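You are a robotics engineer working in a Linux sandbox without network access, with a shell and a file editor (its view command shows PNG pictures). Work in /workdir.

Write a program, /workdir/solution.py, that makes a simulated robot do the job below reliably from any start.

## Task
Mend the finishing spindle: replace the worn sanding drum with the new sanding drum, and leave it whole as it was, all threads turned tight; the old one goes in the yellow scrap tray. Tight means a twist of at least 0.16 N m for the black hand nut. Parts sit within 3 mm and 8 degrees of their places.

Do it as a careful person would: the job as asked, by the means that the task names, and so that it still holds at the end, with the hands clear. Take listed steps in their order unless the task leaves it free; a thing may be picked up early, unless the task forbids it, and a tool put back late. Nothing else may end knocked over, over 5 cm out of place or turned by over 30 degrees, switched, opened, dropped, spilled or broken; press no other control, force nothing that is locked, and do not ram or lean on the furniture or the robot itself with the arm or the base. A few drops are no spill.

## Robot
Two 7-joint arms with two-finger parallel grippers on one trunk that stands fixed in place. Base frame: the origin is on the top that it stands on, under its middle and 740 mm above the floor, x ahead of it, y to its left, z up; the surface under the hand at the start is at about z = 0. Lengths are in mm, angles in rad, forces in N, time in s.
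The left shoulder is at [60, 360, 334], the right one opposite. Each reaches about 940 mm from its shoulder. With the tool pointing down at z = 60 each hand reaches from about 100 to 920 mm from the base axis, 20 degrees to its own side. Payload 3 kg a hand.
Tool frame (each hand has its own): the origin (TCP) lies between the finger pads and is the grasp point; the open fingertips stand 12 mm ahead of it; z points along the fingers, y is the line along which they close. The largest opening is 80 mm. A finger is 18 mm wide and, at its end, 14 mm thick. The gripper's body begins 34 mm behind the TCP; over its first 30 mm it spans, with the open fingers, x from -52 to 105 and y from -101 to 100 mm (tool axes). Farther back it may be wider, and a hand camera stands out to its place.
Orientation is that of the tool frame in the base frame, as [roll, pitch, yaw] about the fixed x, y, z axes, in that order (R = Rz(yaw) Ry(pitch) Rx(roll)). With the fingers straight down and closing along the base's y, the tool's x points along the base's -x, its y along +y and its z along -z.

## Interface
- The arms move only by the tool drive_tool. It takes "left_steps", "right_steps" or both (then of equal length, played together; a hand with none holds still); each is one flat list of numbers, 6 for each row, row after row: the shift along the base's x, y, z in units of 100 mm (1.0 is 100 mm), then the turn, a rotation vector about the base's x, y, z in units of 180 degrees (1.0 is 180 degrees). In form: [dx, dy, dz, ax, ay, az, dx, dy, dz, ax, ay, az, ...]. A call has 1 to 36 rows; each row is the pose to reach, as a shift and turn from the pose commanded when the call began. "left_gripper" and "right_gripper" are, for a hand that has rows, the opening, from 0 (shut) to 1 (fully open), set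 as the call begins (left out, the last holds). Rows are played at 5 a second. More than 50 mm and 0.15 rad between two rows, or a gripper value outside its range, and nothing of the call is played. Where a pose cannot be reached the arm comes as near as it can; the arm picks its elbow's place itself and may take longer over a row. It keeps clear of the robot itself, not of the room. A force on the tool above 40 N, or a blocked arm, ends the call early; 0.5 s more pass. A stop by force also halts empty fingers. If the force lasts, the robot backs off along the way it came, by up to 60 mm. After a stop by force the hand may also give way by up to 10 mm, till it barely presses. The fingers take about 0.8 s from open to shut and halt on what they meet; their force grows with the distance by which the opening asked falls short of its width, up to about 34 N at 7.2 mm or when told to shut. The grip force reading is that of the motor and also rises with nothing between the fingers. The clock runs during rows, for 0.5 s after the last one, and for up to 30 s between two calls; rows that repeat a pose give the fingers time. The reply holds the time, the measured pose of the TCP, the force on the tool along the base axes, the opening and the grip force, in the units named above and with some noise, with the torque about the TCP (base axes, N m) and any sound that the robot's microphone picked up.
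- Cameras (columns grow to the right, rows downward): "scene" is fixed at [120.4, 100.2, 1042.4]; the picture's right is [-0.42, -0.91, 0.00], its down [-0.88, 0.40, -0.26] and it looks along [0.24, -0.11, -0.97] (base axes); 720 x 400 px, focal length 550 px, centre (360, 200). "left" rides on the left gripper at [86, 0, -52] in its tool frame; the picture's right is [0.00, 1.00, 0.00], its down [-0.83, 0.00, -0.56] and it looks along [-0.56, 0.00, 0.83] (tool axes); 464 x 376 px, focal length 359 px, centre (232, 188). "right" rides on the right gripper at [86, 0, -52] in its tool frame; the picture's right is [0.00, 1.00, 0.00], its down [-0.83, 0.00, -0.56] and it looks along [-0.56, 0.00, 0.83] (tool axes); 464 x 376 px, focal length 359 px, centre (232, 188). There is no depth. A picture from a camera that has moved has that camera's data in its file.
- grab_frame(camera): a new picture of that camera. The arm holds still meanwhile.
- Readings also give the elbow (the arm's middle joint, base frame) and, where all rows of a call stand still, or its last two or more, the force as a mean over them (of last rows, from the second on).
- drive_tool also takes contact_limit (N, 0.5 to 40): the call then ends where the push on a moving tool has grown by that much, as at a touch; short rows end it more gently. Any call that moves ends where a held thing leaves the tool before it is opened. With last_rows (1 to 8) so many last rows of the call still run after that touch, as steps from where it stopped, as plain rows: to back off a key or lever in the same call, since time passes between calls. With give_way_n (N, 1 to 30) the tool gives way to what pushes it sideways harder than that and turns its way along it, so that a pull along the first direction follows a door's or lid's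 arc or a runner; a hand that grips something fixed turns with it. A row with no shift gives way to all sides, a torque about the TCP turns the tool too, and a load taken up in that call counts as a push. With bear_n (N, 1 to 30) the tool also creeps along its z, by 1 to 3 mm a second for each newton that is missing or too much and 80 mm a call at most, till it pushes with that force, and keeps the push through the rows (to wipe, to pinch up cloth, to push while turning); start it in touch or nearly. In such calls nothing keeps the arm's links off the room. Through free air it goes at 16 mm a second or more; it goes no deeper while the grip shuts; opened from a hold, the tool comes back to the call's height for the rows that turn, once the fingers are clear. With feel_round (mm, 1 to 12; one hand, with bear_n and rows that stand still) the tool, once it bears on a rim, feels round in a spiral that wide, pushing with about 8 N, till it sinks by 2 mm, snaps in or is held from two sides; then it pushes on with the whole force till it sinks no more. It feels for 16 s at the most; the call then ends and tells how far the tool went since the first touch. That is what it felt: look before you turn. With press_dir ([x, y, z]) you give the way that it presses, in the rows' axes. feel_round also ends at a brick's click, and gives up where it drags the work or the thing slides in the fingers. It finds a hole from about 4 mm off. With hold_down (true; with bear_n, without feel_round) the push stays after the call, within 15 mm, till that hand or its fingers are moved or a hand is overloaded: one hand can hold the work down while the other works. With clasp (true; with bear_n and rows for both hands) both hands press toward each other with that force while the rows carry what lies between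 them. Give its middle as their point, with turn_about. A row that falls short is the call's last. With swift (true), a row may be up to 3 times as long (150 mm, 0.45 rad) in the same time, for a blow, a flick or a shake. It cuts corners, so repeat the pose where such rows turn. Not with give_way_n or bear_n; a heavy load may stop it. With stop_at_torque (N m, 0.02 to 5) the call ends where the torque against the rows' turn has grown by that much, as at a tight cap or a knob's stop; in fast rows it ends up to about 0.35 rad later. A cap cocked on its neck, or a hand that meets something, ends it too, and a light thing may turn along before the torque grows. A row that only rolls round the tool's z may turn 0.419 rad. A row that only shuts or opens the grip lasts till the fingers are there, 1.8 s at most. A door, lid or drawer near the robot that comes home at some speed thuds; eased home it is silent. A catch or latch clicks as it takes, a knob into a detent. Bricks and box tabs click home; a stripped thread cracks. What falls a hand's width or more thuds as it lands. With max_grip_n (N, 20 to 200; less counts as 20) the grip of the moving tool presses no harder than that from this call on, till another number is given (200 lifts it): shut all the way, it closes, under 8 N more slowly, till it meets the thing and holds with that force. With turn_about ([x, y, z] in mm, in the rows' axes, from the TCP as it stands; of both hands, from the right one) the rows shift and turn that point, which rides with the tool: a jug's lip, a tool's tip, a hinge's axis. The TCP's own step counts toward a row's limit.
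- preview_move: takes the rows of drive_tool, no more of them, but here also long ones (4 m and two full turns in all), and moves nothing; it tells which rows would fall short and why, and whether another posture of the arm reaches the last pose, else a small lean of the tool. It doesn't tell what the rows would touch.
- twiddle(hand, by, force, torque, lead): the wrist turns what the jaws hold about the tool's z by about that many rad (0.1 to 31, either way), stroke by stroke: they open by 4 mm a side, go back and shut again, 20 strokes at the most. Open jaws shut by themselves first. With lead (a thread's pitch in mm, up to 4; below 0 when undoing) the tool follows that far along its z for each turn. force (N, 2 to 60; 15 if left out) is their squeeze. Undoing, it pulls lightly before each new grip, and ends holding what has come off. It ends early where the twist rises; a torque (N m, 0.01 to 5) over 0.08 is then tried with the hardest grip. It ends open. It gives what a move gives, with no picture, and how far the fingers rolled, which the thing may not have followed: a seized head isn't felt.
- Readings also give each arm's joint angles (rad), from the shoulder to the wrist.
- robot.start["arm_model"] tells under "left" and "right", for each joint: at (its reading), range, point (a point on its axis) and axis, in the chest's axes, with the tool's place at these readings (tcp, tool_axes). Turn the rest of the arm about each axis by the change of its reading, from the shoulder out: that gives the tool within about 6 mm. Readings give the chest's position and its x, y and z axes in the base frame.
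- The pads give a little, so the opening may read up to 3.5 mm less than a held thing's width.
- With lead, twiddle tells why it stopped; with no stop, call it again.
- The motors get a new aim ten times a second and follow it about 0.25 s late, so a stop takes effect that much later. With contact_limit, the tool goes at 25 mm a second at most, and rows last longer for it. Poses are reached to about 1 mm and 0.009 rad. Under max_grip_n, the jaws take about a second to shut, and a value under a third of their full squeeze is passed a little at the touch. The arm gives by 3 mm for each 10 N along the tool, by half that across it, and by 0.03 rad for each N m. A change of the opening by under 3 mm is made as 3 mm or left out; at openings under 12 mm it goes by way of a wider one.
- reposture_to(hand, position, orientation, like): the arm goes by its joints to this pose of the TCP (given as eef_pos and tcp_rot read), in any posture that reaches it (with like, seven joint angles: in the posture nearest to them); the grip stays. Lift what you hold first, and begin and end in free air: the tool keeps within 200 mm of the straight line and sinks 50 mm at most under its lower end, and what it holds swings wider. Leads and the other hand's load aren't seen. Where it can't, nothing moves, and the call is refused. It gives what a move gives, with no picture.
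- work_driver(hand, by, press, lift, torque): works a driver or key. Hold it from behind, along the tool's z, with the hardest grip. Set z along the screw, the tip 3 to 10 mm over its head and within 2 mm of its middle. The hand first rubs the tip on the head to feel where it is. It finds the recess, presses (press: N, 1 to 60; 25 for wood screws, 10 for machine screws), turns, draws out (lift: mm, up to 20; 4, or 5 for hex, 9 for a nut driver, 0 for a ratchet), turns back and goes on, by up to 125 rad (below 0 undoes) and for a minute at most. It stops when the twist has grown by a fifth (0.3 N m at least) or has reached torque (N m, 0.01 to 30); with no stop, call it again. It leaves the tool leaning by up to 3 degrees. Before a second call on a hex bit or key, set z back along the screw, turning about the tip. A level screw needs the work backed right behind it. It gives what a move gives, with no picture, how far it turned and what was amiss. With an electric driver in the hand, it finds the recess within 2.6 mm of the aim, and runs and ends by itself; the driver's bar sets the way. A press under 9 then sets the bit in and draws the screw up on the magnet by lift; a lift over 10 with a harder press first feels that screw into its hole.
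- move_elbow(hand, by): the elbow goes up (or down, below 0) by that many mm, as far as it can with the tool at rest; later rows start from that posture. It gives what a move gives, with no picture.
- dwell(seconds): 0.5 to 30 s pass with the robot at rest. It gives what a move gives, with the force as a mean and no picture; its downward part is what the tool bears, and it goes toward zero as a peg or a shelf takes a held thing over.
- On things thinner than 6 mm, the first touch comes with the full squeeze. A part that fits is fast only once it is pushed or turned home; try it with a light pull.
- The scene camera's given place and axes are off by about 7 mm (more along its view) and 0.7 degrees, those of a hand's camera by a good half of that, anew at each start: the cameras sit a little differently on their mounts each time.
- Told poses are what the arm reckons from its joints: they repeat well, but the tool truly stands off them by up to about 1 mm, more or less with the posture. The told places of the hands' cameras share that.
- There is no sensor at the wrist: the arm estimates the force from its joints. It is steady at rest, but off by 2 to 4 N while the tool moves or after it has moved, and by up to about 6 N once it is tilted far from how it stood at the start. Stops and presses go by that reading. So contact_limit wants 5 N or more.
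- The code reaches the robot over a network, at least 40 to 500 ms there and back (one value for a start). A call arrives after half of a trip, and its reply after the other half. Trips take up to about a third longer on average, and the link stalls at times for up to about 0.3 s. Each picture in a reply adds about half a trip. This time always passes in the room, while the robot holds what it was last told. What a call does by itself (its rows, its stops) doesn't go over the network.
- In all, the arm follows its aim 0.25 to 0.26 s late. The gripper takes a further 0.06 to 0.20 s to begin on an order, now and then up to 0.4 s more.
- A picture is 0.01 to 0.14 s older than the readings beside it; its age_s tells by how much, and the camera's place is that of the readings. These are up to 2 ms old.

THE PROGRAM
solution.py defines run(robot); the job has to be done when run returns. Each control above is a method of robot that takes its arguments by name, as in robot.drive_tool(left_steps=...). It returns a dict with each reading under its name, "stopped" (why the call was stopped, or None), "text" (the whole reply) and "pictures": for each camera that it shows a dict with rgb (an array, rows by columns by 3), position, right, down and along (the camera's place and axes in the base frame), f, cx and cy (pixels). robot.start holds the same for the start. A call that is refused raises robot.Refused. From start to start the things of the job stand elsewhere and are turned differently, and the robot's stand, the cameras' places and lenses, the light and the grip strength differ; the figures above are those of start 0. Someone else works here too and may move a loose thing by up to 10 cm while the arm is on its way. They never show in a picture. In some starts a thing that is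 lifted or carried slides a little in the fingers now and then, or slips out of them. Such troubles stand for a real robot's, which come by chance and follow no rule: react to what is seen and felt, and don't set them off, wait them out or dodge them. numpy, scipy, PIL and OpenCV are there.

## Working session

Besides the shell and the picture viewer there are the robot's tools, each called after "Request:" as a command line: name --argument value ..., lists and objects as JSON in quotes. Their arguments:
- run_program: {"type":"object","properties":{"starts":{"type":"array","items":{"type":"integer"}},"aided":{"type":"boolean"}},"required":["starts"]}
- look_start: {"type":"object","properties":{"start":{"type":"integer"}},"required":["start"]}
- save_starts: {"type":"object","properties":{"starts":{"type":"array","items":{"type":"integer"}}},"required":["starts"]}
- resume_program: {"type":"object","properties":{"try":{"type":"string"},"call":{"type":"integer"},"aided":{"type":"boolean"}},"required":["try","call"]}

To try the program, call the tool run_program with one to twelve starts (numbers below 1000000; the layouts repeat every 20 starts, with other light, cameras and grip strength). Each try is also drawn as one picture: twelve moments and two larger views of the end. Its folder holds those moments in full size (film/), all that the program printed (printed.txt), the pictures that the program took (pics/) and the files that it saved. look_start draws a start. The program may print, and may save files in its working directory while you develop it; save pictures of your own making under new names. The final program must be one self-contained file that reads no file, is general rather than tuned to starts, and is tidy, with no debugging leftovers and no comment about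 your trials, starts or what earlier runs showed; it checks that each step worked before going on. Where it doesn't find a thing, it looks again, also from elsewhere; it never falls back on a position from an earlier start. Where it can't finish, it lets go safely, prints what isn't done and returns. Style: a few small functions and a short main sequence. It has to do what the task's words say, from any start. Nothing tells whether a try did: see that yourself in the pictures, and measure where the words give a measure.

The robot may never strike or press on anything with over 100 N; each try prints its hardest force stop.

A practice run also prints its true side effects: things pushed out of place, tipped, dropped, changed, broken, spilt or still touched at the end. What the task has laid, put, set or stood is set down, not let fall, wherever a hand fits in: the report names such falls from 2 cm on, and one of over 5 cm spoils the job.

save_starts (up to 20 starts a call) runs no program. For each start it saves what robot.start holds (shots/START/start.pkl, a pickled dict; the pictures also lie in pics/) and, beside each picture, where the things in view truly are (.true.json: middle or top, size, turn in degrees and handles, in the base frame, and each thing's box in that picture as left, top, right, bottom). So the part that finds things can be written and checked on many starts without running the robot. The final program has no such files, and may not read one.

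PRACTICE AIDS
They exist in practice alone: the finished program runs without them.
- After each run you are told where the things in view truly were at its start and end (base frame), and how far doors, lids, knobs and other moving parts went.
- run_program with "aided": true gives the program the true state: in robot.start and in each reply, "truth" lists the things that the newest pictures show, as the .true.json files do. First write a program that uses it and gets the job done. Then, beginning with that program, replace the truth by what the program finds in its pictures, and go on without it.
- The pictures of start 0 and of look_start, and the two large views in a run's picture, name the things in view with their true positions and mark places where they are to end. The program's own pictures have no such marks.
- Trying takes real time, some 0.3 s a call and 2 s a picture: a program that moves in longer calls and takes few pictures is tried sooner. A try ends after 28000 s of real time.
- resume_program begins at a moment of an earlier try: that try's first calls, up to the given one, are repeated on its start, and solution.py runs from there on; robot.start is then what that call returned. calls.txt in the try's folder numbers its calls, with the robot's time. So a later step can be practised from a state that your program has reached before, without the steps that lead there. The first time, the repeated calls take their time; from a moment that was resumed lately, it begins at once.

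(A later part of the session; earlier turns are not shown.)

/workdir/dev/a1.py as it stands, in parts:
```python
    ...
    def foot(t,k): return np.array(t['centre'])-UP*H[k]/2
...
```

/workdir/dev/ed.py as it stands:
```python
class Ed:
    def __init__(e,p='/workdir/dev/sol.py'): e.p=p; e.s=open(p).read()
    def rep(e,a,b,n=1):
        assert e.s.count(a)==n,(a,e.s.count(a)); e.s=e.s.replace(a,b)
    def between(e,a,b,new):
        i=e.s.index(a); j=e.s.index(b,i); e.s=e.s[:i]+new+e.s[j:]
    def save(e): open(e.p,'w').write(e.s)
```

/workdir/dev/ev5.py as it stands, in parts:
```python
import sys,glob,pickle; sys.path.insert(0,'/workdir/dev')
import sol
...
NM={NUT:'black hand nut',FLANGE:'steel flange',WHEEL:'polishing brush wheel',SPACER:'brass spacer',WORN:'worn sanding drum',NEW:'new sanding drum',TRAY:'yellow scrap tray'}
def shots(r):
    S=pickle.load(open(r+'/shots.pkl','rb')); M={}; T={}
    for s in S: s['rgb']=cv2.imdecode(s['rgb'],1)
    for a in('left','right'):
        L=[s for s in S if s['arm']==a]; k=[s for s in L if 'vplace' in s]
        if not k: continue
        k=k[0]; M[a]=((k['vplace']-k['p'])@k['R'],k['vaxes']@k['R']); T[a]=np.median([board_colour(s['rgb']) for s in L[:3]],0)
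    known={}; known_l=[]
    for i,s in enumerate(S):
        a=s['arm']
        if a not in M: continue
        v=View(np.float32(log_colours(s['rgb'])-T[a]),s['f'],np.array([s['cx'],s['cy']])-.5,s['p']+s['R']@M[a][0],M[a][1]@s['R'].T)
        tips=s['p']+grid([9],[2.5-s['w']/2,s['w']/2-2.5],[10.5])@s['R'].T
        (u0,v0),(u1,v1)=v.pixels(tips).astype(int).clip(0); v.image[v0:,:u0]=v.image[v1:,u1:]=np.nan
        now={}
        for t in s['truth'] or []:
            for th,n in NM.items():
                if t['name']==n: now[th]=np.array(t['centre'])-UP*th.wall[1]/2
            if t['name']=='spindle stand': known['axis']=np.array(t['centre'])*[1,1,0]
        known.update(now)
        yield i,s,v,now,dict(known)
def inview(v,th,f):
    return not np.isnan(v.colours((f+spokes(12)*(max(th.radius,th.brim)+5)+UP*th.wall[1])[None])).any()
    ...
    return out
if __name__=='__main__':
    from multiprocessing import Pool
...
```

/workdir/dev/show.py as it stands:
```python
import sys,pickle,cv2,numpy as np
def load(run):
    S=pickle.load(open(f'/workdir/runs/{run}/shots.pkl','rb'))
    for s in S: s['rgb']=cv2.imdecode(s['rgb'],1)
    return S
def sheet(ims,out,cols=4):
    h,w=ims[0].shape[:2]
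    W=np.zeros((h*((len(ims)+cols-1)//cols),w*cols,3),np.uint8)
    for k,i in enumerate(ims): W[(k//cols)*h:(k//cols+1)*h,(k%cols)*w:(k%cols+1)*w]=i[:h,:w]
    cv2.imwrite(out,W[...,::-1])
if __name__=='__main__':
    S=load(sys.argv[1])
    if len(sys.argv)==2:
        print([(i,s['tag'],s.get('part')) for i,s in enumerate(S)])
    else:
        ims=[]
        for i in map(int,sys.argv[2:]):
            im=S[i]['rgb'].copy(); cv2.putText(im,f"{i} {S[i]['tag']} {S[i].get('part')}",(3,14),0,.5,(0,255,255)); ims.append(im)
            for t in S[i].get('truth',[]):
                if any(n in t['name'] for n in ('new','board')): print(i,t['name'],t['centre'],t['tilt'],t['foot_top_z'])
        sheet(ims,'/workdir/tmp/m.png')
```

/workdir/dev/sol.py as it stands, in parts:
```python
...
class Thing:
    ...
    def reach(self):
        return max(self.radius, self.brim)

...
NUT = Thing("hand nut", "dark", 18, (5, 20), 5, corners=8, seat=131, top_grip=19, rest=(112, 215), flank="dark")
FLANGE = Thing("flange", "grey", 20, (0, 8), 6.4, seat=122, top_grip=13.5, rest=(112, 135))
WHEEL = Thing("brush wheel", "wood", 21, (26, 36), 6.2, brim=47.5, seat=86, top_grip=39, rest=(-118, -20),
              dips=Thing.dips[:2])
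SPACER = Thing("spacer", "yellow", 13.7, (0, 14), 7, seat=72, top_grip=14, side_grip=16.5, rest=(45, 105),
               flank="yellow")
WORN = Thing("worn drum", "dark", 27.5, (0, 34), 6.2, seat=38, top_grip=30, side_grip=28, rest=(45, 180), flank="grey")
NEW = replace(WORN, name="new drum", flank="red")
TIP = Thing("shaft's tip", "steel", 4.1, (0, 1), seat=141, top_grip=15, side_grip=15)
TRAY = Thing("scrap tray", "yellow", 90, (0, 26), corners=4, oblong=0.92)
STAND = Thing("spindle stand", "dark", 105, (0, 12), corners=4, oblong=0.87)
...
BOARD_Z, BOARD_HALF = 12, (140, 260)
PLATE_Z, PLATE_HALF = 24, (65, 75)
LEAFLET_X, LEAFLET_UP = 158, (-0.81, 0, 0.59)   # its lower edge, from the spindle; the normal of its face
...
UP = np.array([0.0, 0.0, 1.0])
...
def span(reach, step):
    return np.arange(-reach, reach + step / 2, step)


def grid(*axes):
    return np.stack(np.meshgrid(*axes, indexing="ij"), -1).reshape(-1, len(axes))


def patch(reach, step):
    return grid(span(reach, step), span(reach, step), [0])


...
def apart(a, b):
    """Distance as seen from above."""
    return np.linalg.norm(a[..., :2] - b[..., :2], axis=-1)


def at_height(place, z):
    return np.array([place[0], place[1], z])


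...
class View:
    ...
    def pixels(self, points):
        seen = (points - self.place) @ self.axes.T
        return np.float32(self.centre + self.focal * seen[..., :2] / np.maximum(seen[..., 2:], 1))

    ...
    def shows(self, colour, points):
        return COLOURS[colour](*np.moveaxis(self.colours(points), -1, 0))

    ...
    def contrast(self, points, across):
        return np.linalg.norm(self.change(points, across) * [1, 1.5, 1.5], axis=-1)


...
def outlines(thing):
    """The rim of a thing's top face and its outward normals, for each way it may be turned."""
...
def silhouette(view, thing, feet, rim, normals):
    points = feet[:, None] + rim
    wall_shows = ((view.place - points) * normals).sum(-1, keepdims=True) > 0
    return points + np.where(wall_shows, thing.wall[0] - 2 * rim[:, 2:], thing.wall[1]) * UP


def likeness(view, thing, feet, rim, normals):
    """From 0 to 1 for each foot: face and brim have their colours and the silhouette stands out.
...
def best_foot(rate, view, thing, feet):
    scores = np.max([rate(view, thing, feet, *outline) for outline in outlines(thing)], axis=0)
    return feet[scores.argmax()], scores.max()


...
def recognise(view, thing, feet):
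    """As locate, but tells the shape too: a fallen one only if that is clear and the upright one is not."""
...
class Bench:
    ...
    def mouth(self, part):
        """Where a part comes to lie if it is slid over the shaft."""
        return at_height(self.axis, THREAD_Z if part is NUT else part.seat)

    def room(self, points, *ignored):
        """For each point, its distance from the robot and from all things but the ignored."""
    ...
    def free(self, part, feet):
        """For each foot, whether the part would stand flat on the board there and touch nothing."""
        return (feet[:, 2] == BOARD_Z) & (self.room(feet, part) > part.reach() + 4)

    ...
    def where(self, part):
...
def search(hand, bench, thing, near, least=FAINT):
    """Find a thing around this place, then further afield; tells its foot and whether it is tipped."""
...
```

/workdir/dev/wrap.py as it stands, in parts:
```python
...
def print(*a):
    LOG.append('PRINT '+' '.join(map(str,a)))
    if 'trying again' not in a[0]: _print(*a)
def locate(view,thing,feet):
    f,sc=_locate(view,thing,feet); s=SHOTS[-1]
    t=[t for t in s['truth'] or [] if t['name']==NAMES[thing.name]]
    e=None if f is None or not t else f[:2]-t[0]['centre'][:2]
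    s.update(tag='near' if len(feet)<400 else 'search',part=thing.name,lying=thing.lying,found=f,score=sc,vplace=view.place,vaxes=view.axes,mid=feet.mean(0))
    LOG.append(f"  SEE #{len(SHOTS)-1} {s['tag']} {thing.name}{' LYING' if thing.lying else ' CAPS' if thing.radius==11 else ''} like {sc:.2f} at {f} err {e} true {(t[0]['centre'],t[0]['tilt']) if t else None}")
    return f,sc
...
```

Request:
run_program --starts '[441,444,448,452,455,457]' --aided true

```text
start 441: the program ran to its end; ended at 461 s after 130 calls; force stops 0; side effects: none; picture: runs/055_start441/film.png
truly, at the start (base frame, mm): new sanding drum middle [291.0, -114.0, 29.0], turned -99.0 degrees; polishing brush wheel middle [370.0, 60.0, 104.0], turned -90.0 degrees; steel flange middle [370.0, 60.0, 126.0], turned -90.0 degrees; black hand nut middle [370.0, 60.0, 141.0], turned -90.0 degrees; scrap tray top [425.0, -115.0, 16.0], turned -90.0 degrees; spindle leaflet middle [636.0, 65.0, 133.0], turned -92.0 degrees; blue work t-shirt middle [482.0, 543.0, 44.0], its own corners (two of the hem, then the upper outer ends) [[388.0, 535.0, 4.0], [492.0, 562.0, 2.0], [401.0, 414.0, 12.0], [413.0, 602.0, 1.0]], the middle of its top edge [592.0, 511.0, 4.0], 12% lying open; yellow scrap tray middle [425.0, -115.0, 25.0], turned -90.0 degrees; orange buffing cloth middle [486.0, -369.0, 15.0], its own corners [[435.0, -349.0, 1.0], [372.0, -402.0, 12.0], [586.0, -337.0, 1.0], [544.0, -268.0, 1.0]], 30% lying open; spindle stand middle [370.0, 60.0, 77.0], turned -90.0 degrees; spindle board middle [370.0, 60.0, 6.0], turned -90.0 degrees
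truly, at the end (base frame, mm): new sanding drum middle [291.0, -114.0, 29.0], turned -99.0 degrees; polishing brush wheel middle [370.0, 60.0, 104.0], turned -90.0 degrees; steel flange middle [370.0, 60.0, 126.0], turned -90.0 degrees; black hand nut middle [388.0, 94.0, 121.0], turned 68.0 degrees; scrap tray top [425.0, -115.0, 16.0], turned -90.0 degrees; blue work t-shirt middle [482.0, 543.0, 44.0], its own corners (two of the hem, then the upper outer ends) [[388.0, 535.0, 4.0], [492.0, 562.0, 2.0], [401.0, 414.0, 12.0], [413.0, 602.0, 1.0]], the middle of its top edge [592.0, 511.0, 4.0], 12% lying open; orange buffing cloth middle [486.0, -369.0, 15.0], its own corners [[435.0, -349.0, 1.0], [372.0, -402.0, 12.0], [586.0, -337.0, 1.0], [544.0, -268.0, 1.0]], 30% lying open
Stopped: the hand nut is nowhere to be seen. Not done: hand nut to the rest, flange to the rest, brush wheel to the rest, spacer to the rest, worn drum to the tray, new drum to the spindle, spacer to the spindle, brush wheel to the spindle, flange to the spindle, hand nut to the spindle

start 444: the program ran to its end; ended at 2598 s after 1211 calls; force stops 0; side effects: spindle worn was dropped, not set down; spindle drum was dropped, not set down; spindle spacer was dropped, not set down; spindle flange was dropped, not set down; spindle brush was dropped, not set down; picture: runs/055_start444/film.png
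truly, at the start (base frame, mm): new sanding drum middle [205.0, -120.0, 29.0], turned 142.0 degrees; polishing brush wheel middle [270.0, 10.0, 104.0], turned -90.0 degrees; steel flange middle [270.0, 10.0, 126.0], turned -90.0 degrees; black hand nut middle [270.0, 10.0, 141.0], turned -90.0 degrees; scrap tray top [325.0, -165.0, 16.0], turned -90.0 degrees; spindle leaflet middle [539.0, -6.0, 133.0], turned -90.0 degrees; yellow scrap tray middle [325.0, -165.0, 25.0], turned -90.0 degrees; orange buffing cloth middle [386.0, -419.0, 15.0], its own corners [[335.0, -399.0, 1.0], [272.0, -452.0, 12.0], [486.0, -387.0, 1.0], [444.0, -318.0, 1.0]], 30% lying open
truly, at the end (base frame, mm): polishing brush wheel middle [271.0, 10.0, 104.0], turned -68.0 degrees; steel flange middle [270.0, 10.0, 126.0], turned -157.0 degrees; black hand nut middle [270.0, 10.0, 141.0], turned -73.0 degrees; worn sanding drum middle [342.0, -168.0, 33.0], turned -174.0 degrees; scrap tray top [325.0, -165.0, 16.0], turned -90.0 degrees; blue work t-shirt middle [382.0, 493.0, 44.0], its own corners (two of the hem, then the upper outer ends) [[288.0, 485.0, 4.0], [392.0, 512.0, 2.0], [301.0, 364.0, 12.0], [313.0, 552.0, 1.0]], the middle of its top edge [492.0, 461.0, 4.0], 12% lying open; orange buffing cloth middle [386.0, -419.0, 15.0], its own corners [[335.0, -399.0, 1.0], [272.0, -452.0, 12.0], [486.0, -387.0, 1.0], [444.0, -318.0, 1.0]], 30% lying open
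The new drum is fitted, the nut is tight and the worn drum is in the scrap tray.

start 448: the program ran to its end; ended at 2396 s after 1211 calls; force stops 0; side effects: spindle spacer was dropped, not set down; spindle drum was dropped, not set down; spindle worn was dropped, not set down; spindle brush was dropped, not set down; spindle flange was dropped, not set down; picture: runs/055_start448/film.png
truly, at the start (base frame, mm): new sanding drum middle [301.0, 10.0, 29.0], turned 50.0 degrees; polishing brush wheel middle [370.0, 160.0, 104.0], turned -90.0 degrees; steel flange middle [370.0, 160.0, 126.0], turned -90.0 degrees; black hand nut middle [370.0, 160.0, 141.0], turned -90.0 degrees; worn sanding drum middle [370.0, 160.0, 55.0], turned -90.0 degrees; scrap tray top [425.0, -15.0, 16.0], turned -90.0 degrees; spindle leaflet middle [628.0, 220.0, 133.0], turned -91.0 degrees; yellow scrap tray middle [425.0, -15.0, 25.0], turned -90.0 degrees; spindle stand middle [370.0, 160.0, 77.0], turned -90.0 degrees; blue work t-shirt middle [482.0, 643.0, 44.0], its own corners (two of the hem, then the upper outer ends) [[388.0, 635.0, 4.0], [492.0, 662.0, 2.0], [401.0, 514.0, 12.0], [413.0, 702.0, 1.0]], the middle of its top edge [592.0, 611.0, 4.0], 12% lying open; spindle board middle [370.0, 160.0, 6.0], turned -90.0 degrees; orange buffing cloth middle [486.0, -269.0, 15.0], its own corners [[435.0, -249.0, 1.0], [372.0, -302.0, 12.0], [586.0, -237.0, 1.0], [544.0, -168.0, 1.0]], 30% lying open
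truly, at the end (base frame, mm): new sanding drum middle [371.0, 160.0, 55.0], turned 90.0 degrees; polishing brush wheel middle [370.0, 160.0, 104.0], turned -49.0 degrees; steel flange middle [371.0, 160.0, 126.0], turned -113.0 degrees; black hand nut middle [370.0, 160.0, 141.0], turned -69.0 degrees; worn sanding drum middle [427.0, -17.0, 33.0], turned 55.0 degrees; scrap tray top [425.0, -15.0, 16.0], turned -90.0 degrees; blue work t-shirt middle [482.0, 643.0, 44.0], its own corners (two of the hem, then the upper outer ends) [[388.0, 635.0, 4.0], [492.0, 662.0, 2.0], [401.0, 513.0, 12.0], [413.0, 702.0, 1.0]], the middle of its top edge [592.0, 611.0, 4.0], 12% lying open; orange buffing cloth middle [486.0, -269.0, 15.0], its own corners [[435.0, -249.0, 1.0], [372.0, -302.0, 12.0], [586.0, -237.0, 1.0], [544.0, -168.0, 1.0]], 30% lying open
The new drum is fitted, the nut is tight and the worn drum is in the scrap tray.

start 452: the program ran to its end; ended at 3041 s after 1298 calls; force stops 0; side effects: spindle flange was dropped, not set down; spindle worn was dropped, not set down; spindle brush was dropped, not set down; spindle spacer was dropped, not set down; spindle drum was dropped, not set down; picture: runs/055_start452/film.png
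truly, at the start (base frame, mm): new sanding drum middle [155.0, -170.0, 29.0], turned 162.0 degrees; polishing brush wheel middle [270.0, 10.0, 104.0], turned -90.0 degrees; steel flange middle [270.0, 10.0, 126.0], turned -90.0 degrees; black hand nut middle [270.0, 10.0, 141.0], turned -90.0 degrees; scrap tray top [325.0, -165.0, 16.0], turned -90.0 degrees; spindle leaflet middle [532.0, 66.0, 133.0], turned -88.0 degrees; orange buffing cloth middle [386.0, -419.0, 15.0], its own corners [[335.0, -399.0, 1.0], [272.0, -452.0, 12.0], [486.0, -387.0, 1.0], [444.0, -318.0, 1.0]], 30% lying open; yellow scrap tray middle [325.0, -165.0, 25.0], turned -90.0 degrees; spindle stand middle [270.0, 10.0, 77.0], turned -90.0 degrees; spindle board middle [270.0, 10.0, 6.0], turned -90.0 degrees
truly, at the end (base frame, mm): polishing brush wheel middle [271.0, 8.0, 104.0], turned -170.0 degrees; steel flange middle [271.0, 7.0, 126.0], turned 50.0 degrees; black hand nut middle [271.0, 7.0, 141.0], turned -115.0 degrees; worn sanding drum middle [327.0, -167.0, 33.0], turned -175.0 degrees; scrap tray top [325.0, -165.0, 16.0], turned -90.0 degrees; blue work t-shirt middle [382.0, 492.0, 43.0], its own corners (two of the hem, then the upper outer ends) [[288.0, 485.0, 4.0], [393.0, 512.0, 2.0], [301.0, 359.0, 6.0], [313.0, 552.0, 1.0]], the middle of its top edge [492.0, 461.0, 4.0], 12% lying open; orange buffing cloth middle [386.0, -419.0, 15.0], its own corners [[335.0, -399.0, 1.0], [272.0, -452.0, 12.0], [486.0, -387.0, 1.0], [444.0, -318.0, 1.0]], 30% lying open
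The new drum is fitted, the nut is tight and the worn drum is in the scrap tray.

start 455: the program ran to its end; ended at 353 s after 93 calls; force stops 0; side effects: none; picture: runs/055_start455/film.png
truly, at the start (base frame, mm): new sanding drum middle [183.0, -25.0, 29.0], turned 53.0 degrees; polishing brush wheel middle [320.0, 160.0, 104.0], turned -90.0 degrees; steel flange middle [320.0, 160.0, 126.0], turned -90.0 degrees; black hand nut middle [320.0, 160.0, 141.0], turned -90.0 degrees; scrap tray top [375.0, -15.0, 16.0], turned -90.0 degrees; spindle leaflet middle [584.0, 169.0, 133.0], turned -92.0 degrees; blue work t-shirt middle [432.0, 643.0, 44.0], its own corners (two of the hem, then the upper outer ends) [[338.0, 635.0, 4.0], [442.0, 662.0, 2.0], [351.0, 514.0, 12.0], [363.0, 702.0, 1.0]], the middle of its top edge [542.0, 611.0, 4.0], 12% lying open; yellow scrap tray middle [375.0, -15.0, 25.0], turned -90.0 degrees; orange buffing cloth middle [436.0, -269.0, 15.0], its own corners [[385.0, -249.0, 1.0], [322.0, -302.0, 12.0], [536.0, -237.0, 1.0], [494.0, -168.0, 1.0]], 30% lying open
truly, at the end (base frame, mm): new sanding drum middle [183.0, -25.0, 29.0], turned 53.0 degrees; polishing brush wheel middle [320.0, 160.0, 104.0], turned -90.0 degrees; steel flange middle [320.0, 160.0, 126.0], turned -90.0 degrees; black hand nut middle [338.0, 197.0, 121.0], turned -91.0 degrees; scrap tray top [375.0, -15.0, 16.0], turned -90.0 degrees; blue work t-shirt middle [432.0, 643.0, 44.0], its own corners (two of the hem, then the upper outer ends) [[338.0, 635.0, 4.0], [442.0, 662.0, 2.0], [351.0, 514.0, 12.0], [363.0, 702.0, 1.0]], the middle of its top edge [542.0, 611.0, 4.0], 12% lying open; orange buffing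 cloth middle [436.0, -269.0, 15.0], its own corners [[385.0, -249.0, 1.0], [322.0, -302.0, 12.0], [536.0, -237.0, 1.0], [494.0, -168.0, 1.0]], 30% lying open
Stopped: the hand nut is nowhere to be seen. Not done: hand nut to the rest, flange to the rest, brush wheel to the rest, spacer to the rest, worn drum to the tray, new drum to the spindle, spacer to the spindle, brush wheel to the spindle, flange to the spindle, hand nut to the spindle

start 457: the program ran to its end; ended at 353 s after 94 calls; force stops 0; side effects: none; picture: runs/055_start457/film.png
truly, at the start (base frame, mm): new sanding drum middle [184.0, -216.0, 29.0], turned -35.0 degrees; polishing brush wheel middle [320.0, -40.0, 104.0], turned -90.0 degrees; steel flange middle [320.0, -40.0, 126.0], turned -90.0 degrees; black hand nut middle [320.0, -40.0, 141.0], turned -90.0 degrees; scrap tray top [375.0, -215.0, 16.0], turned -90.0 degrees; spindle leaflet middle [577.0, -45.0, 133.0], turned -89.0 degrees; orange buffing cloth middle [436.0, -469.0, 15.0], its own corners [[385.0, -449.0, 1.0], [322.0, -502.0, 12.0], [536.0, -437.0, 1.0], [494.0, -368.0, 1.0]], 30% lying open; spindle stand middle [320.0, -40.0, 77.0], turned -90.0 degrees; spindle board middle [320.0, -40.0, 6.0], turned -90.0 degrees; blue work t-shirt middle [432.0, 443.0, 44.0], its own corners (two of the hem, then the upper outer ends) [[338.0, 435.0, 4.0], [443.0, 461.0, 2.0], [351.0, 314.0, 12.0], [363.0, 502.0, 1.0]], the middle of its top edge [542.0, 411.0, 4.0], 12% lying open
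truly, at the end (base frame, mm): new sanding drum middle [184.0, -216.0, 29.0], turned -35.0 degrees; polishing brush wheel middle [320.0, -40.0, 104.0], turned -90.0 degrees; steel flange middle [320.0, -40.0, 126.0], turned -90.0 degrees; black hand nut middle [338.0, -4.0, 121.0], turned -91.0 degrees; scrap tray top [375.0, -215.0, 16.0], turned -90.0 degrees; blue work t-shirt middle [432.0, 443.0, 44.0], its own corners (two of the hem, then the upper outer ends) [[338.0, 435.0, 4.0], [443.0, 461.0, 2.0], [351.0, 314.0, 12.0], [363.0, 502.0, 1.0]], the middle of its top edge [542.0, 411.0, 4.0], 12% lying open; orange buffing cloth middle [436.0, -469.0, 15.0], its own corners [[385.0, -449.0, 1.0], [322.0, -502.0, 12.0], [536.0, -437.0, 1.0], [494.0, -368.0, 1.0]], 30% lying open
Stopped: the hand nut is nowhere to be seen. Not done: hand nut to the rest, flange to the rest, brush wheel to the rest, spacer to the rest, worn drum to the tray, new drum to the spindle, spacer to the spindle, brush wheel to the spindle, flange to the spindle, hand nut to the spindle
```

```bash
cd /workdir && cat > dev/pr2.py <<'E'
import sys,glob,re
for r in sorted(glob.glob(f'/workdir/runs/{sys.argv[1]}_*')):
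    print('==',r[14:]); cur=''
    for l in open(r+'/log.txt'):
        if not l.startswith('PRINT'): continue
        l=l[6:].strip().replace('.0','').replace('; trying again','')
        if l.startswith('[toss'): cur=re.sub(r' at .*','',l[6:])
        elif l.startswith('[landed'): cur+=' '+re.sub(r' found.*tipped','',l[8:-1]); n=0
        elif l.startswith('[back'):
            calls=int(l.split()[-1][:-1]); tilt=re.search(r', (\d+)\)',l); tilt=tilt and int(tilt[1])
            if calls>60 or n or tilt not in (0,180) or (tilt==180 and 'nut' in cur) or not re.search(r', (0|180)\) False',cur): print('  ',cur,'->',tilt,calls)
            cur=''
        elif cur: cur+=' |'+l.split(':')[-1][:70]; n=1
        else: print('  ',l[:100])
    if cur: print('  !!',cur[:600])
E
python3 dev/pr2.py 055
```

```text
== 055_start441
  !! real hand nut |[FAILED the hand nut is nowhere to be seen ([388, 94, 121], 4)] | hand nut to the rest, flange to the rest, brush wheel to the rest, sp
== 055_start444
   real hand nut ([421, 178, 15], 47) True -> 0 62
   real flange ([354, 108, 16], 0) False | it slipped out of the fingers -> 0 52
   real brush wheel ([186, 53, 36], 21) False -> 0 32
   real worn drum ([293, 97, 42], 3) False -> 0 86
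   real worn drum ([291, 90, 40], 17) False -> 0 88
   real worn drum ([280, 77, 41], 0) False -> 0 85
   real new drum ([292, 112, 38], 24) False -> 0 68
   The new drum is fitted, the nut is tight and the worn drum is in the scrap tray.
== 055_start448
   real hand nut ([423, 260, 22], 0) False | it was not where it had been -> 0 43
   flange: it slipped out of the fingers
   real brush wheel ([313, 142, 50], 44) False | the right hand met something | the right hand met something | the right hand met something -> 1 146
   real spacer ([453, 401, 25], 90) True -> 0 62
   real worn drum ([387, 222, 41], 0) False -> 0 61
   real worn drum ([390, 310, 40], 90) True -> 0 41
   real worn drum ([402, 303, 36], 16) False -> 0 33
   real new drum ([354, 288, 40], 90) True -> 0 47
   The new drum is fitted, the nut is tight and the worn drum is in the scrap tray.
== 055_start452
   real hand nut ([315, 351, 12], 13) False -> 0 31
   real hand nut ([417, -41, 19], 141) True -> 0 221
   flange: it slipped out of the fingers
   real flange ([340, 94, 22], 19) False -> 0 30
   real brush wheel ([182, 54, 35], 18) False -> 1 31
   real brush wheel ([181, 66, 31], 178) False -> 180 27
   spacer: it slipped out of the fingers
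   real worn drum ([312, 191, 40], 90) True -> 180 43
   real worn drum ([278, 172, 40], 90) True -> 0 47
   real worn drum ([258, 135, 40], 90) True -> 180 42
   real new drum ([285, 57, 44], 172) False -> 180 61
   new drum: it slipped out of the fingers
   The new drum is fitted, the nut is tight and the worn drum is in the scrap tray.
== 055_start455
  !! real hand nut |[FAILED the hand nut is nowhere to be seen ([338, 197, 121], 3)] | hand nut to the rest, flange to the rest, brush wheel to the rest, sp
== 055_start457
  !! real hand nut |[FAILED the hand nut is nowhere to be seen ([338, -4, 121], 4)] | hand nut to the rest, flange to the rest, brush wheel to the rest, sp
```

```bash
cd /workdir && cat > tmp/q2.py <<'E'
import sys,os; sys.path.insert(0,'/workdir/dev')
from ev5 import *
from show import sheet
ims=[]
for r in ['055_start441','055_start455','055_start457','054_start420','054_start437','053_start425']:
    res=defaultdict(list)
    for i,s,v,now,known in shots('/workdir/runs/'+r):
        if s['p'][2]<350 or 'axis' not in known or NUT not in known or s['arm']!='left' or known[WHEEL][2]<80: continue
        ax=known['axis']
        if apart(known[NUT],ax)<10 or not inview(v,WHEEL,at_height(ax,86)): continue
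        feet=at_height(ax,112)+patch(48,4)+(1,1,0); d=apart(feet,ax); feet=feet[(d>28)&(d<47)]
        true=known[NUT][2]>100
        if not true and len(res['F'])>10: continue
        o=[]
        for P in (24,200):
            sol.PLATE_Z=P; f,sc=best_foot(likeness,v,NUT,feet); o.append(f"{sc:.2f}"+(f"/{apart(f,known[NUT]):.0f}" if true else ''))
        res['T' if true else 'F'].append(' '.join(o))
        if true and len(res['T'])<5:
            u=v.pixels(at_height(ax,120)); ims.append(cv2.resize(cv2.getRectSubPix(s['rgb'],(150,150),tuple(map(float,u))),(240,240),interpolation=cv2.INTER_CUBIC))
    print(r,dict(res))
sheet(ims[:8],'/workdir/tmp/m.png',4)
E
python3 tmp/q2.py
```

```text
055_start441 {'T': ['0.89/3 0.42/6', '0.89/3 0.44/5']}
055_start455 {'T': ['0.95/1 0.46/1', '0.90/1 0.45/61']}
055_start457 {'T': ['0.95/4 0.47/3', '0.93/3 0.44/4']}
054_start420 {'F': ['0.70 0.30', '0.68 0.27', '0.65 0.30', '0.65 0.29', '0.72 0.32', '0.72 0.32', '0.71 0.31', '0.70 0.30', '0.72 0.31', '0.78 0.40', '0.77 0.39']}
054_start437 {'F': ['0.73 0.38', '0.74 0.38', '0.77 0.42', '0.67 0.33', '0.73 0.36', '0.74 0.39', '0.71 0.36', '0.74 0.36', '0.73 0.37']}
053_start425 {'F': ['0.71 0.31', '0.76 0.37', '0.77 0.39', '0.70 0.31', '0.72 0.36', '0.71 0.32', '0.74 0.38', '0.68 0.33', '0.73 0.37', '0.75 0.39', '0.77 0.42']}
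```

View /workdir/tmp/m.png

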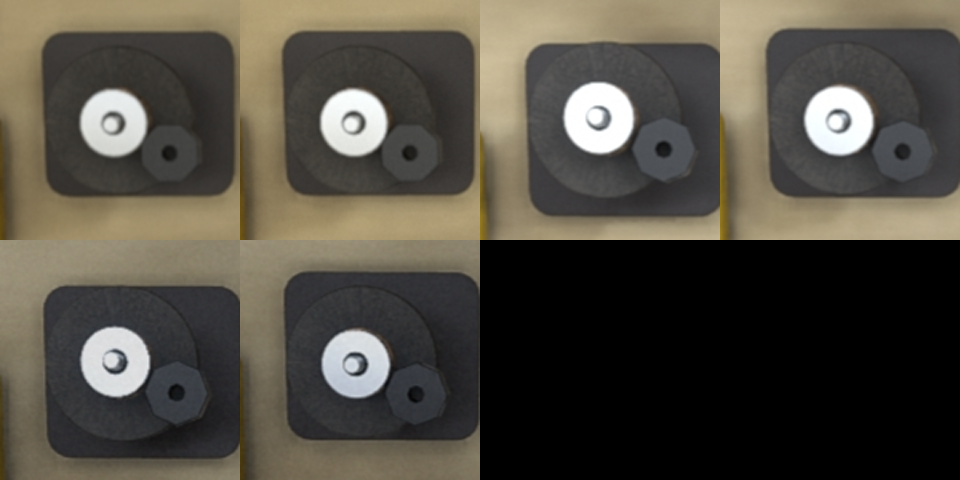

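```bash
cd /workdir && cat > tmp/p7.py <<'E'
import sys; sys.path.insert(0,'/workdir/dev')
from ed import Ed
e=Ed()
e.between('    def on_shaft(self','    def mouth(','''    def threaded(self, foot):
        return foot[2] > PLATE_Z and apart(foot, self.axis) < 16

    def on_shaft(self, thing):
        return thing in self.feet and self.threaded(self.feet[thing])

    def set_axis(self, place):
        for thing in filter(self.on_shaft, self.feet):
            self.feet[thing] = at_height(place, self.feet[thing][2])
        self.axis = at_height(place, 0)

    def note(self, thing, foot, tipped=False):
        self.feet[thing], self.tipped[thing] = foot if self.threaded(foot) else self.grounded(foot), tipped
        if self.on_shaft(thing):
            self.set_axis(foot)

    def grounded(self, places):
        """These places let down onto wheel, drum, plate, board or table; things lean where the board ends."""
        off = np.abs(places[..., :2] - self.axis[:2])
        z = np.where((off < PLATE_HALF).all(-1), PLATE_Z, BOARD_Z * np.clip(1 - (off - BOARD_HALF).max(-1) / 35, 0, 1))
        for part in filter(self.on_shaft, (WORN, NEW, WHEEL)):
            z = np.where(apart(places, self.axis) < part.reach(), part.seat + part.wall[0 if part.brim else 1], z)
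        return places * [1, 1, 0] + z[..., None] * UP

    def may_lie(self, thing, places):
        """The feet that a lost thing can have: under these places, but not inside another thing, or on the shaft."""
        feet = self.grounded(places[places[:, 0] < self.axis[0] + LEAFLET_X])
        feet = feet[self.room(feet + (thing.radius + 5) * UP, thing, TRAY, STAND) > thing.radius - 10]
        if thing.seat and self.room(self.mouth(thing)[None], thing, TIP) > -3:
            return np.vstack([feet, self.mouth(thing) + patch(4, 2)])
        return feet

''')
e.between('        feet = at_height(hand.place, BOARD_Z)','        foot, score, shape = max(finds','''        places = at_height(hand.place, BOARD_Z) + grid(span(240, step), span(280, step), [0])
        finds.append(recognise(view, thing, places if thing is STAND else bench.may_lie(thing, places)))
''')
e.save()
E
python3 tmp/p7.py; cat > dev/ev11.py <<'E'
import sys,os; sys.path.insert(0,'/workdir/dev')
from ev5 import *
def parts(view,thing,feet,rim,normals):
    tops, gap = feet[:, None] + thing.wall[1] * UP, (1 + thing.radius / 8) * normals
    coloured = view.shows(thing.colour, tops + rim * np.resize([0.65, 0.8], (32, 1)))
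    if thing.brim: coloured &= view.shows("dark", feet[:, None] + 0.85 * thing.brim * normals + thing.wall[0] * UP)
    edge = silhouette(view, thing, feet, rim, normals)
    score = coloured.mean(1) * np.tanh(5 * view.contrast(edge, gap)).mean(1)
    spill = view.shows(thing.colour, edge + 1.5 * gap).mean(1)
    B = np.tanh(4 * view.contrast(tops + 0.35 * rim[::4], 0.35 * rim[::4]))
    sh=feet[:,2]>=thing.seat; dk=feet[:,2]>=PLATE_Z; sp=1-.6*spill
    b1=np.where(sh,1,.4+.6*B.mean(1)); b2=np.where(sh,1,.4+.6*B.min(1))
    return np.array([score*b1*np.where(sh,1,sp), score*b1*np.where(dk,1,sp), score*b2*np.where(dk,1,sp), score*b2*np.where(sh,1,1-.25*spill)])
def ev(r,every=7):
    out=[]; n=0; cnt=defaultdict(int)
    if not os.path.exists(r+'/shots.pkl'): return out
    for i,s,v,now,known in shots(r):
        if 'axis' not in known or s['p'][2]<350: continue
        n+=1
        b=Bench(); b.axis=known['axis']; b.feet={k:at_height(b.axis,k.seat) for k in (WORN,SPACER,TIP)}; b.feet.update({k:f for k,f in known.items() if k!='axis'})
        for th in (NUT,FLANGE,WHEEL,SPACER,WORN,NEW):
            if (th is WHEEL)!=(s['arm']=='right') or th not in known: continue
            t=[t for t in s['truth'] or [] if t['name']==NM[th]]
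            top=[p for p in (NUT,FLANGE,WHEEL,SPACER,NEW,WORN) if b.on_shaft(p)]
            nxt={NUT:[FLANGE],FLANGE:[WHEEL],WHEEL:[SPACER],SPACER:[NEW,WORN]}.get(th,[None])
            if (top[0] if top else None) not in nxt: continue
            bb=Bench(); bb.axis=b.axis; bb.feet={k:f for k,f in b.feet.items() if k is not th}
            feet=bb.may_lie(th,at_height(s['p'],12)+grid(span(240,4),span(280,4),[0]))
            rate=lambda F: np.max([parts(v,th,F,*o) for o in outlines(th)],0)
            if t and inview(v,th,now[th]) and (t[0]['tilt']<45 or t[0]['tilt']>135 and th is not NUT):
                kind='free' if bb.free(th,bb.grounded(now[th])[None])[0] else 'ledge' if now[th][2]>60 else 'crowded'
                key=(th.name,tuple((now[th]/8).round())); cnt[key]+=1
                own=feet[apart(feet,now[th])<12]
                if cnt[key]<=4: out.append((th.name,kind,rate(own).max(1) if len(own) else np.zeros(4),r[-12:],i,[(now[th]-b.axis).round()]*4))
            if n%every==0:
                F=feet[np.linalg.norm(v.pixels(feet+th.wall[1]*UP)-v.pixels(known[th]+th.wall[1]*UP),axis=1)>th.radius+5]
                F=F[v.shows(th.colour,(F+th.wall[1]*UP+(.7*th.radius,0,0))[:,None])[:,0]]
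                if len(F): S=rate(F); out.append((th.name,'FALSE',S.max(1),r[-12:],i,(F[S.argmax(1)]-b.axis).round()))
    return out
if __name__=='__main__':
    from multiprocessing import Pool
    R=sorted(sum((glob.glob('/workdir/runs/'+a) for a in sys.argv[1:]),[]))
    res=defaultdict(list)
    for o in Pool(2).map(ev,R,1):
        for x in o: res[x[:2]].append(x[2:])
    for k in sorted(res):
        L=res[k]; A=np.array([x[0] for x in L]); j=A[:,2].argmax() if k[1]=='FALSE' else A[:,2].argmin()
        print(k,len(L),*(np.percentile(A,q,axis=0) for q in ((50,95,100) if k[1]=='FALSE' else (50,10,0))),L[j][1:3],L[j][3][2])
E
time python3 dev/ev11.py '05[1-5]*' '047*'
```

```text
('brush wheel', 'FALSE') 10 [0.22 0.24 0.21 0.21] [0.3  0.32 0.32 0.31] [0.3  0.33 0.32 0.31] ('047_start318', 43) [-22.   9.  72.]
('brush wheel', 'crowded') 31 [1.   1.   0.99 0.99] [0.62 0.62 0.62 0.62] [0.51 0.54 0.51 0.53] ('055_start448', 56) [-57. -18.  32.]
('brush wheel', 'free') 17 [1. 1. 1. 1.] [1. 1. 1. 1.] [1.   1.   0.99 0.99] ('052_start405', 150) [-123.   69.   12.]
('flange', 'FALSE') 8 [0.13 0.13 0.08 0.08] [0.22 0.22 0.19 0.2 ] [0.26 0.26 0.22 0.25] ('052_start412', 145) [156. 242.   7.]
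('flange', 'crowded') 24 [0.99 0.99 0.99 0.99] [0.89 0.89 0.89 0.9 ] [0.86 0.87 0.87 0.87] ('052_start405', 156) [59. 76. 21.]
('flange', 'free') 26 [0.97 0.97 0.97 0.97] [0.94 0.94 0.94 0.94] [0.93 0.93 0.93 0.93] ('055_start448', 164) [113. 134.  12.]
('hand nut', 'FALSE') 75 [0.4  0.54 0.42 0.37] [0.7 0.7 0.7 0.7] [0.81 0.81 0.81 0.81] ('053_start432', 113) [  2.   0. 140.]
('hand nut', 'crowded') 35 [0.77 0.86 0.86 0.86] [0.55 0.74 0.72 0.74] [0.46 0.49 0.44 0.55] ('054_start428', 50) [19. 92. 16.]
('hand nut', 'free') 126 [0.99 0.99 0.99 0.99] [0.97 0.97 0.97 0.97] [0.92 0.92 0.92 0.92] ('053_start425', 30) [-39. 144.  12.]
('hand nut', 'ledge') 12 [0.47 0.87 0.86 0.69] [0.44 0.81 0.81 0.67] [0.42 0.79 0.78 0.63] ('055_start455', 13) [ 18.  37. 111.]
('new drum', 'FALSE') 61 [0.37 0.48 0.44 0.39] [0.43 0.57 0.57 0.49] [0.54 0.63 0.63 0.59] ('052_start406', 77) [33. 19. 24.]
('new drum', 'crowded') 39 [0.67 0.84 0.84 0.78] [0.56 0.67 0.66 0.69] [0.31 0.36 0.34 0.35] ('052_start403', 59) [12. 80. 24.]
('new drum', 'free') 66 [1. 1. 1. 1.] [0.99 0.99 0.99 0.99] [0.97 0.97 0.97 0.97] ('055_start448', 112) [ -69. -150.   12.]
('spacer', 'FALSE') 28 [0.25 0.25 0.21 0.25] [0.49 0.49 0.4  0.51] [0.52 0.52 0.47 0.61] ('055_start452', 149) [ 101. -122.   12.]
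('spacer', 'crowded') 29 [1. 1. 1. 1.] [1. 1. 1. 1.] [1.   1.   0.99 0.99] ('055_start444', 67) [41. 91. 12.]
('spacer', 'free') 63 [1. 1. 1. 1.] [1. 1. 1. 1.] [0.99 0.99 0.99 0.99] ('047_start312', 36) [ 45. 105.  12.]
('worn drum', 'FALSE') 61 [0.37 0.48 0.44 0.39] [0.43 0.57 0.57 0.49] [0.54 0.63 0.63 0.59] ('052_start406', 77) [33. 19. 24.]
('worn drum', 'crowded') 78 [0.82 0.9  0.9  0.88] [0.57 0.71 0.71 0.69] [0.53 0.53 0.53 0.65] ('055_start444', 100) [21. 80. 23.]
('worn drum', 'free') 34 [0.99 0.99 0.99 0.99] [0.99 0.99 0.98 0.98] [0.98 0.98 0.97 0.97] ('052_start417', 46) [-15. 186.  12.]
real	0m18.418s
user	0m33.284s
sys	0m1.601s
```

```bash
cd /workdir && cat > tmp/q3.py <<'E'
import sys,os; sys.path.insert(0,'/workdir/dev')
from ev5 import *
def parts(view,thing,feet,rim,normals):
    tops = feet[:, None] + thing.wall[1] * UP
    sc=likeness(view,thing,feet,rim,normals)
    B = np.sort(np.tanh(4 * view.contrast(tops + 0.35 * rim[::4], 0.35 * rim[::4])))
    return np.array([sc,sc*(.4+.6*B[:,2]),sc*(.4+.6*B[:,0])])
def ev(r):
    out=[]; c=defaultdict(int)
    if not os.path.exists(r+'/shots.pkl'): return out
    for i,s,v,now,known in shots(r):
        if 'axis' not in known: continue
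        b=Bench(); b.axis=known['axis']; b.feet={k:at_height(b.axis,k.seat) for k in (WORN,SPACER)}; b.feet.update({k:f for k,f in known.items() if k!='axis'})
        top=[p for p in (NUT,FLANGE,WHEEL,SPACER,NEW,WORN) if b.on_shaft(p)]
        if not top: continue
        th=top[0]; far=s['p'][2]>350
        cases=[(th,b.feet[th],'true')] if (far or s['part']==th.name) and th in now else []
        if th is FLANGE and far: cases.append((NUT,b.mouth(NUT),'FALSE'))
        for th,f,k in cases:
            if far and not inview(v,th,f): continue
            key=(th.name,k,'far' if far else 'near'); c[key,tuple((s['p']/50).round())]+=1
            if c[key,tuple((s['p']/50).round())]>1 and far: continue
            out.append((key,np.max([parts(v,th,f+patch(4,2),*o) for o in outlines(th)],0).max(1)))
    return out
from multiprocessing import Pool
R=sorted(sum((glob.glob('/workdir/runs/'+a) for a in sys.argv[1:]),[])); res=defaultdict(list)
for o in Pool(2).map(ev,R,1):
    for k,x in o: res[k].append(x)
for k in sorted(res): print(k,len(res[k]),*(np.percentile(res[k],q,axis=0) for q in ((50,95,100) if k[1]=='FALSE' else (50,10,0))))
E
time python3 tmp/q3.py '05[1-5]*' '04[1-7]*'
```

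```text
('brush wheel', 'true', 'far') 177 [1.   1.   0.99] [1.   0.98 0.98] [0.66 0.65 0.65]
('brush wheel', 'true', 'near') 92 [0.91 0.9  0.86] [0.87 0.87 0.8 ] [0.87 0.87 0.72]
('flange', 'true', 'far') 129 [1.   0.98 0.98] [1.   0.94 0.93] [1.   0.78 0.66]
('flange', 'true', 'near') 103 [1.   0.95 0.94] [1.   0.86 0.83] [1.   0.84 0.79]
('hand nut', 'FALSE', 'far') 119 [0.39 0.29 0.19] [0.47 0.44 0.43] [0.66 0.61 0.57]
('hand nut', 'true', 'far') 214 [0.82 0.81 0.81] [0.75 0.74 0.74] [0.2  0.14 0.13]
('hand nut', 'true', 'near') 88 [0.99 0.99 0.99] [0.98 0.98 0.98] [0.95 0.95 0.95]
('new drum', 'true', 'far') 51 [0.71 0.67 0.66] [0.68 0.64 0.62] [0.67 0.62 0.58]
('new drum', 'true', 'near') 63 [0.71 0.63 0.62] [0.67 0.57 0.55] [0.66 0.53 0.52]
('spacer', 'true', 'far') 78 [0.86 0.85 0.81] [0.81 0.77 0.74] [0.74 0.71 0.66]
('spacer', 'true', 'near') 95 [0.89 0.89 0.73] [0.72 0.72 0.6 ] [0.59 0.55 0.48]
('worn drum', 'true', 'far') 52 [0.76 0.7  0.67] [0.69 0.63 0.61] [0.65 0.61 0.6 ]
('worn drum', 'true', 'near') 36 [0.7  0.62 0.6 ] [0.68 0.57 0.56] [0.63 0.54 0.51]
real	0m14.403s
user	0m23.775s
sys	0m3.844s
```

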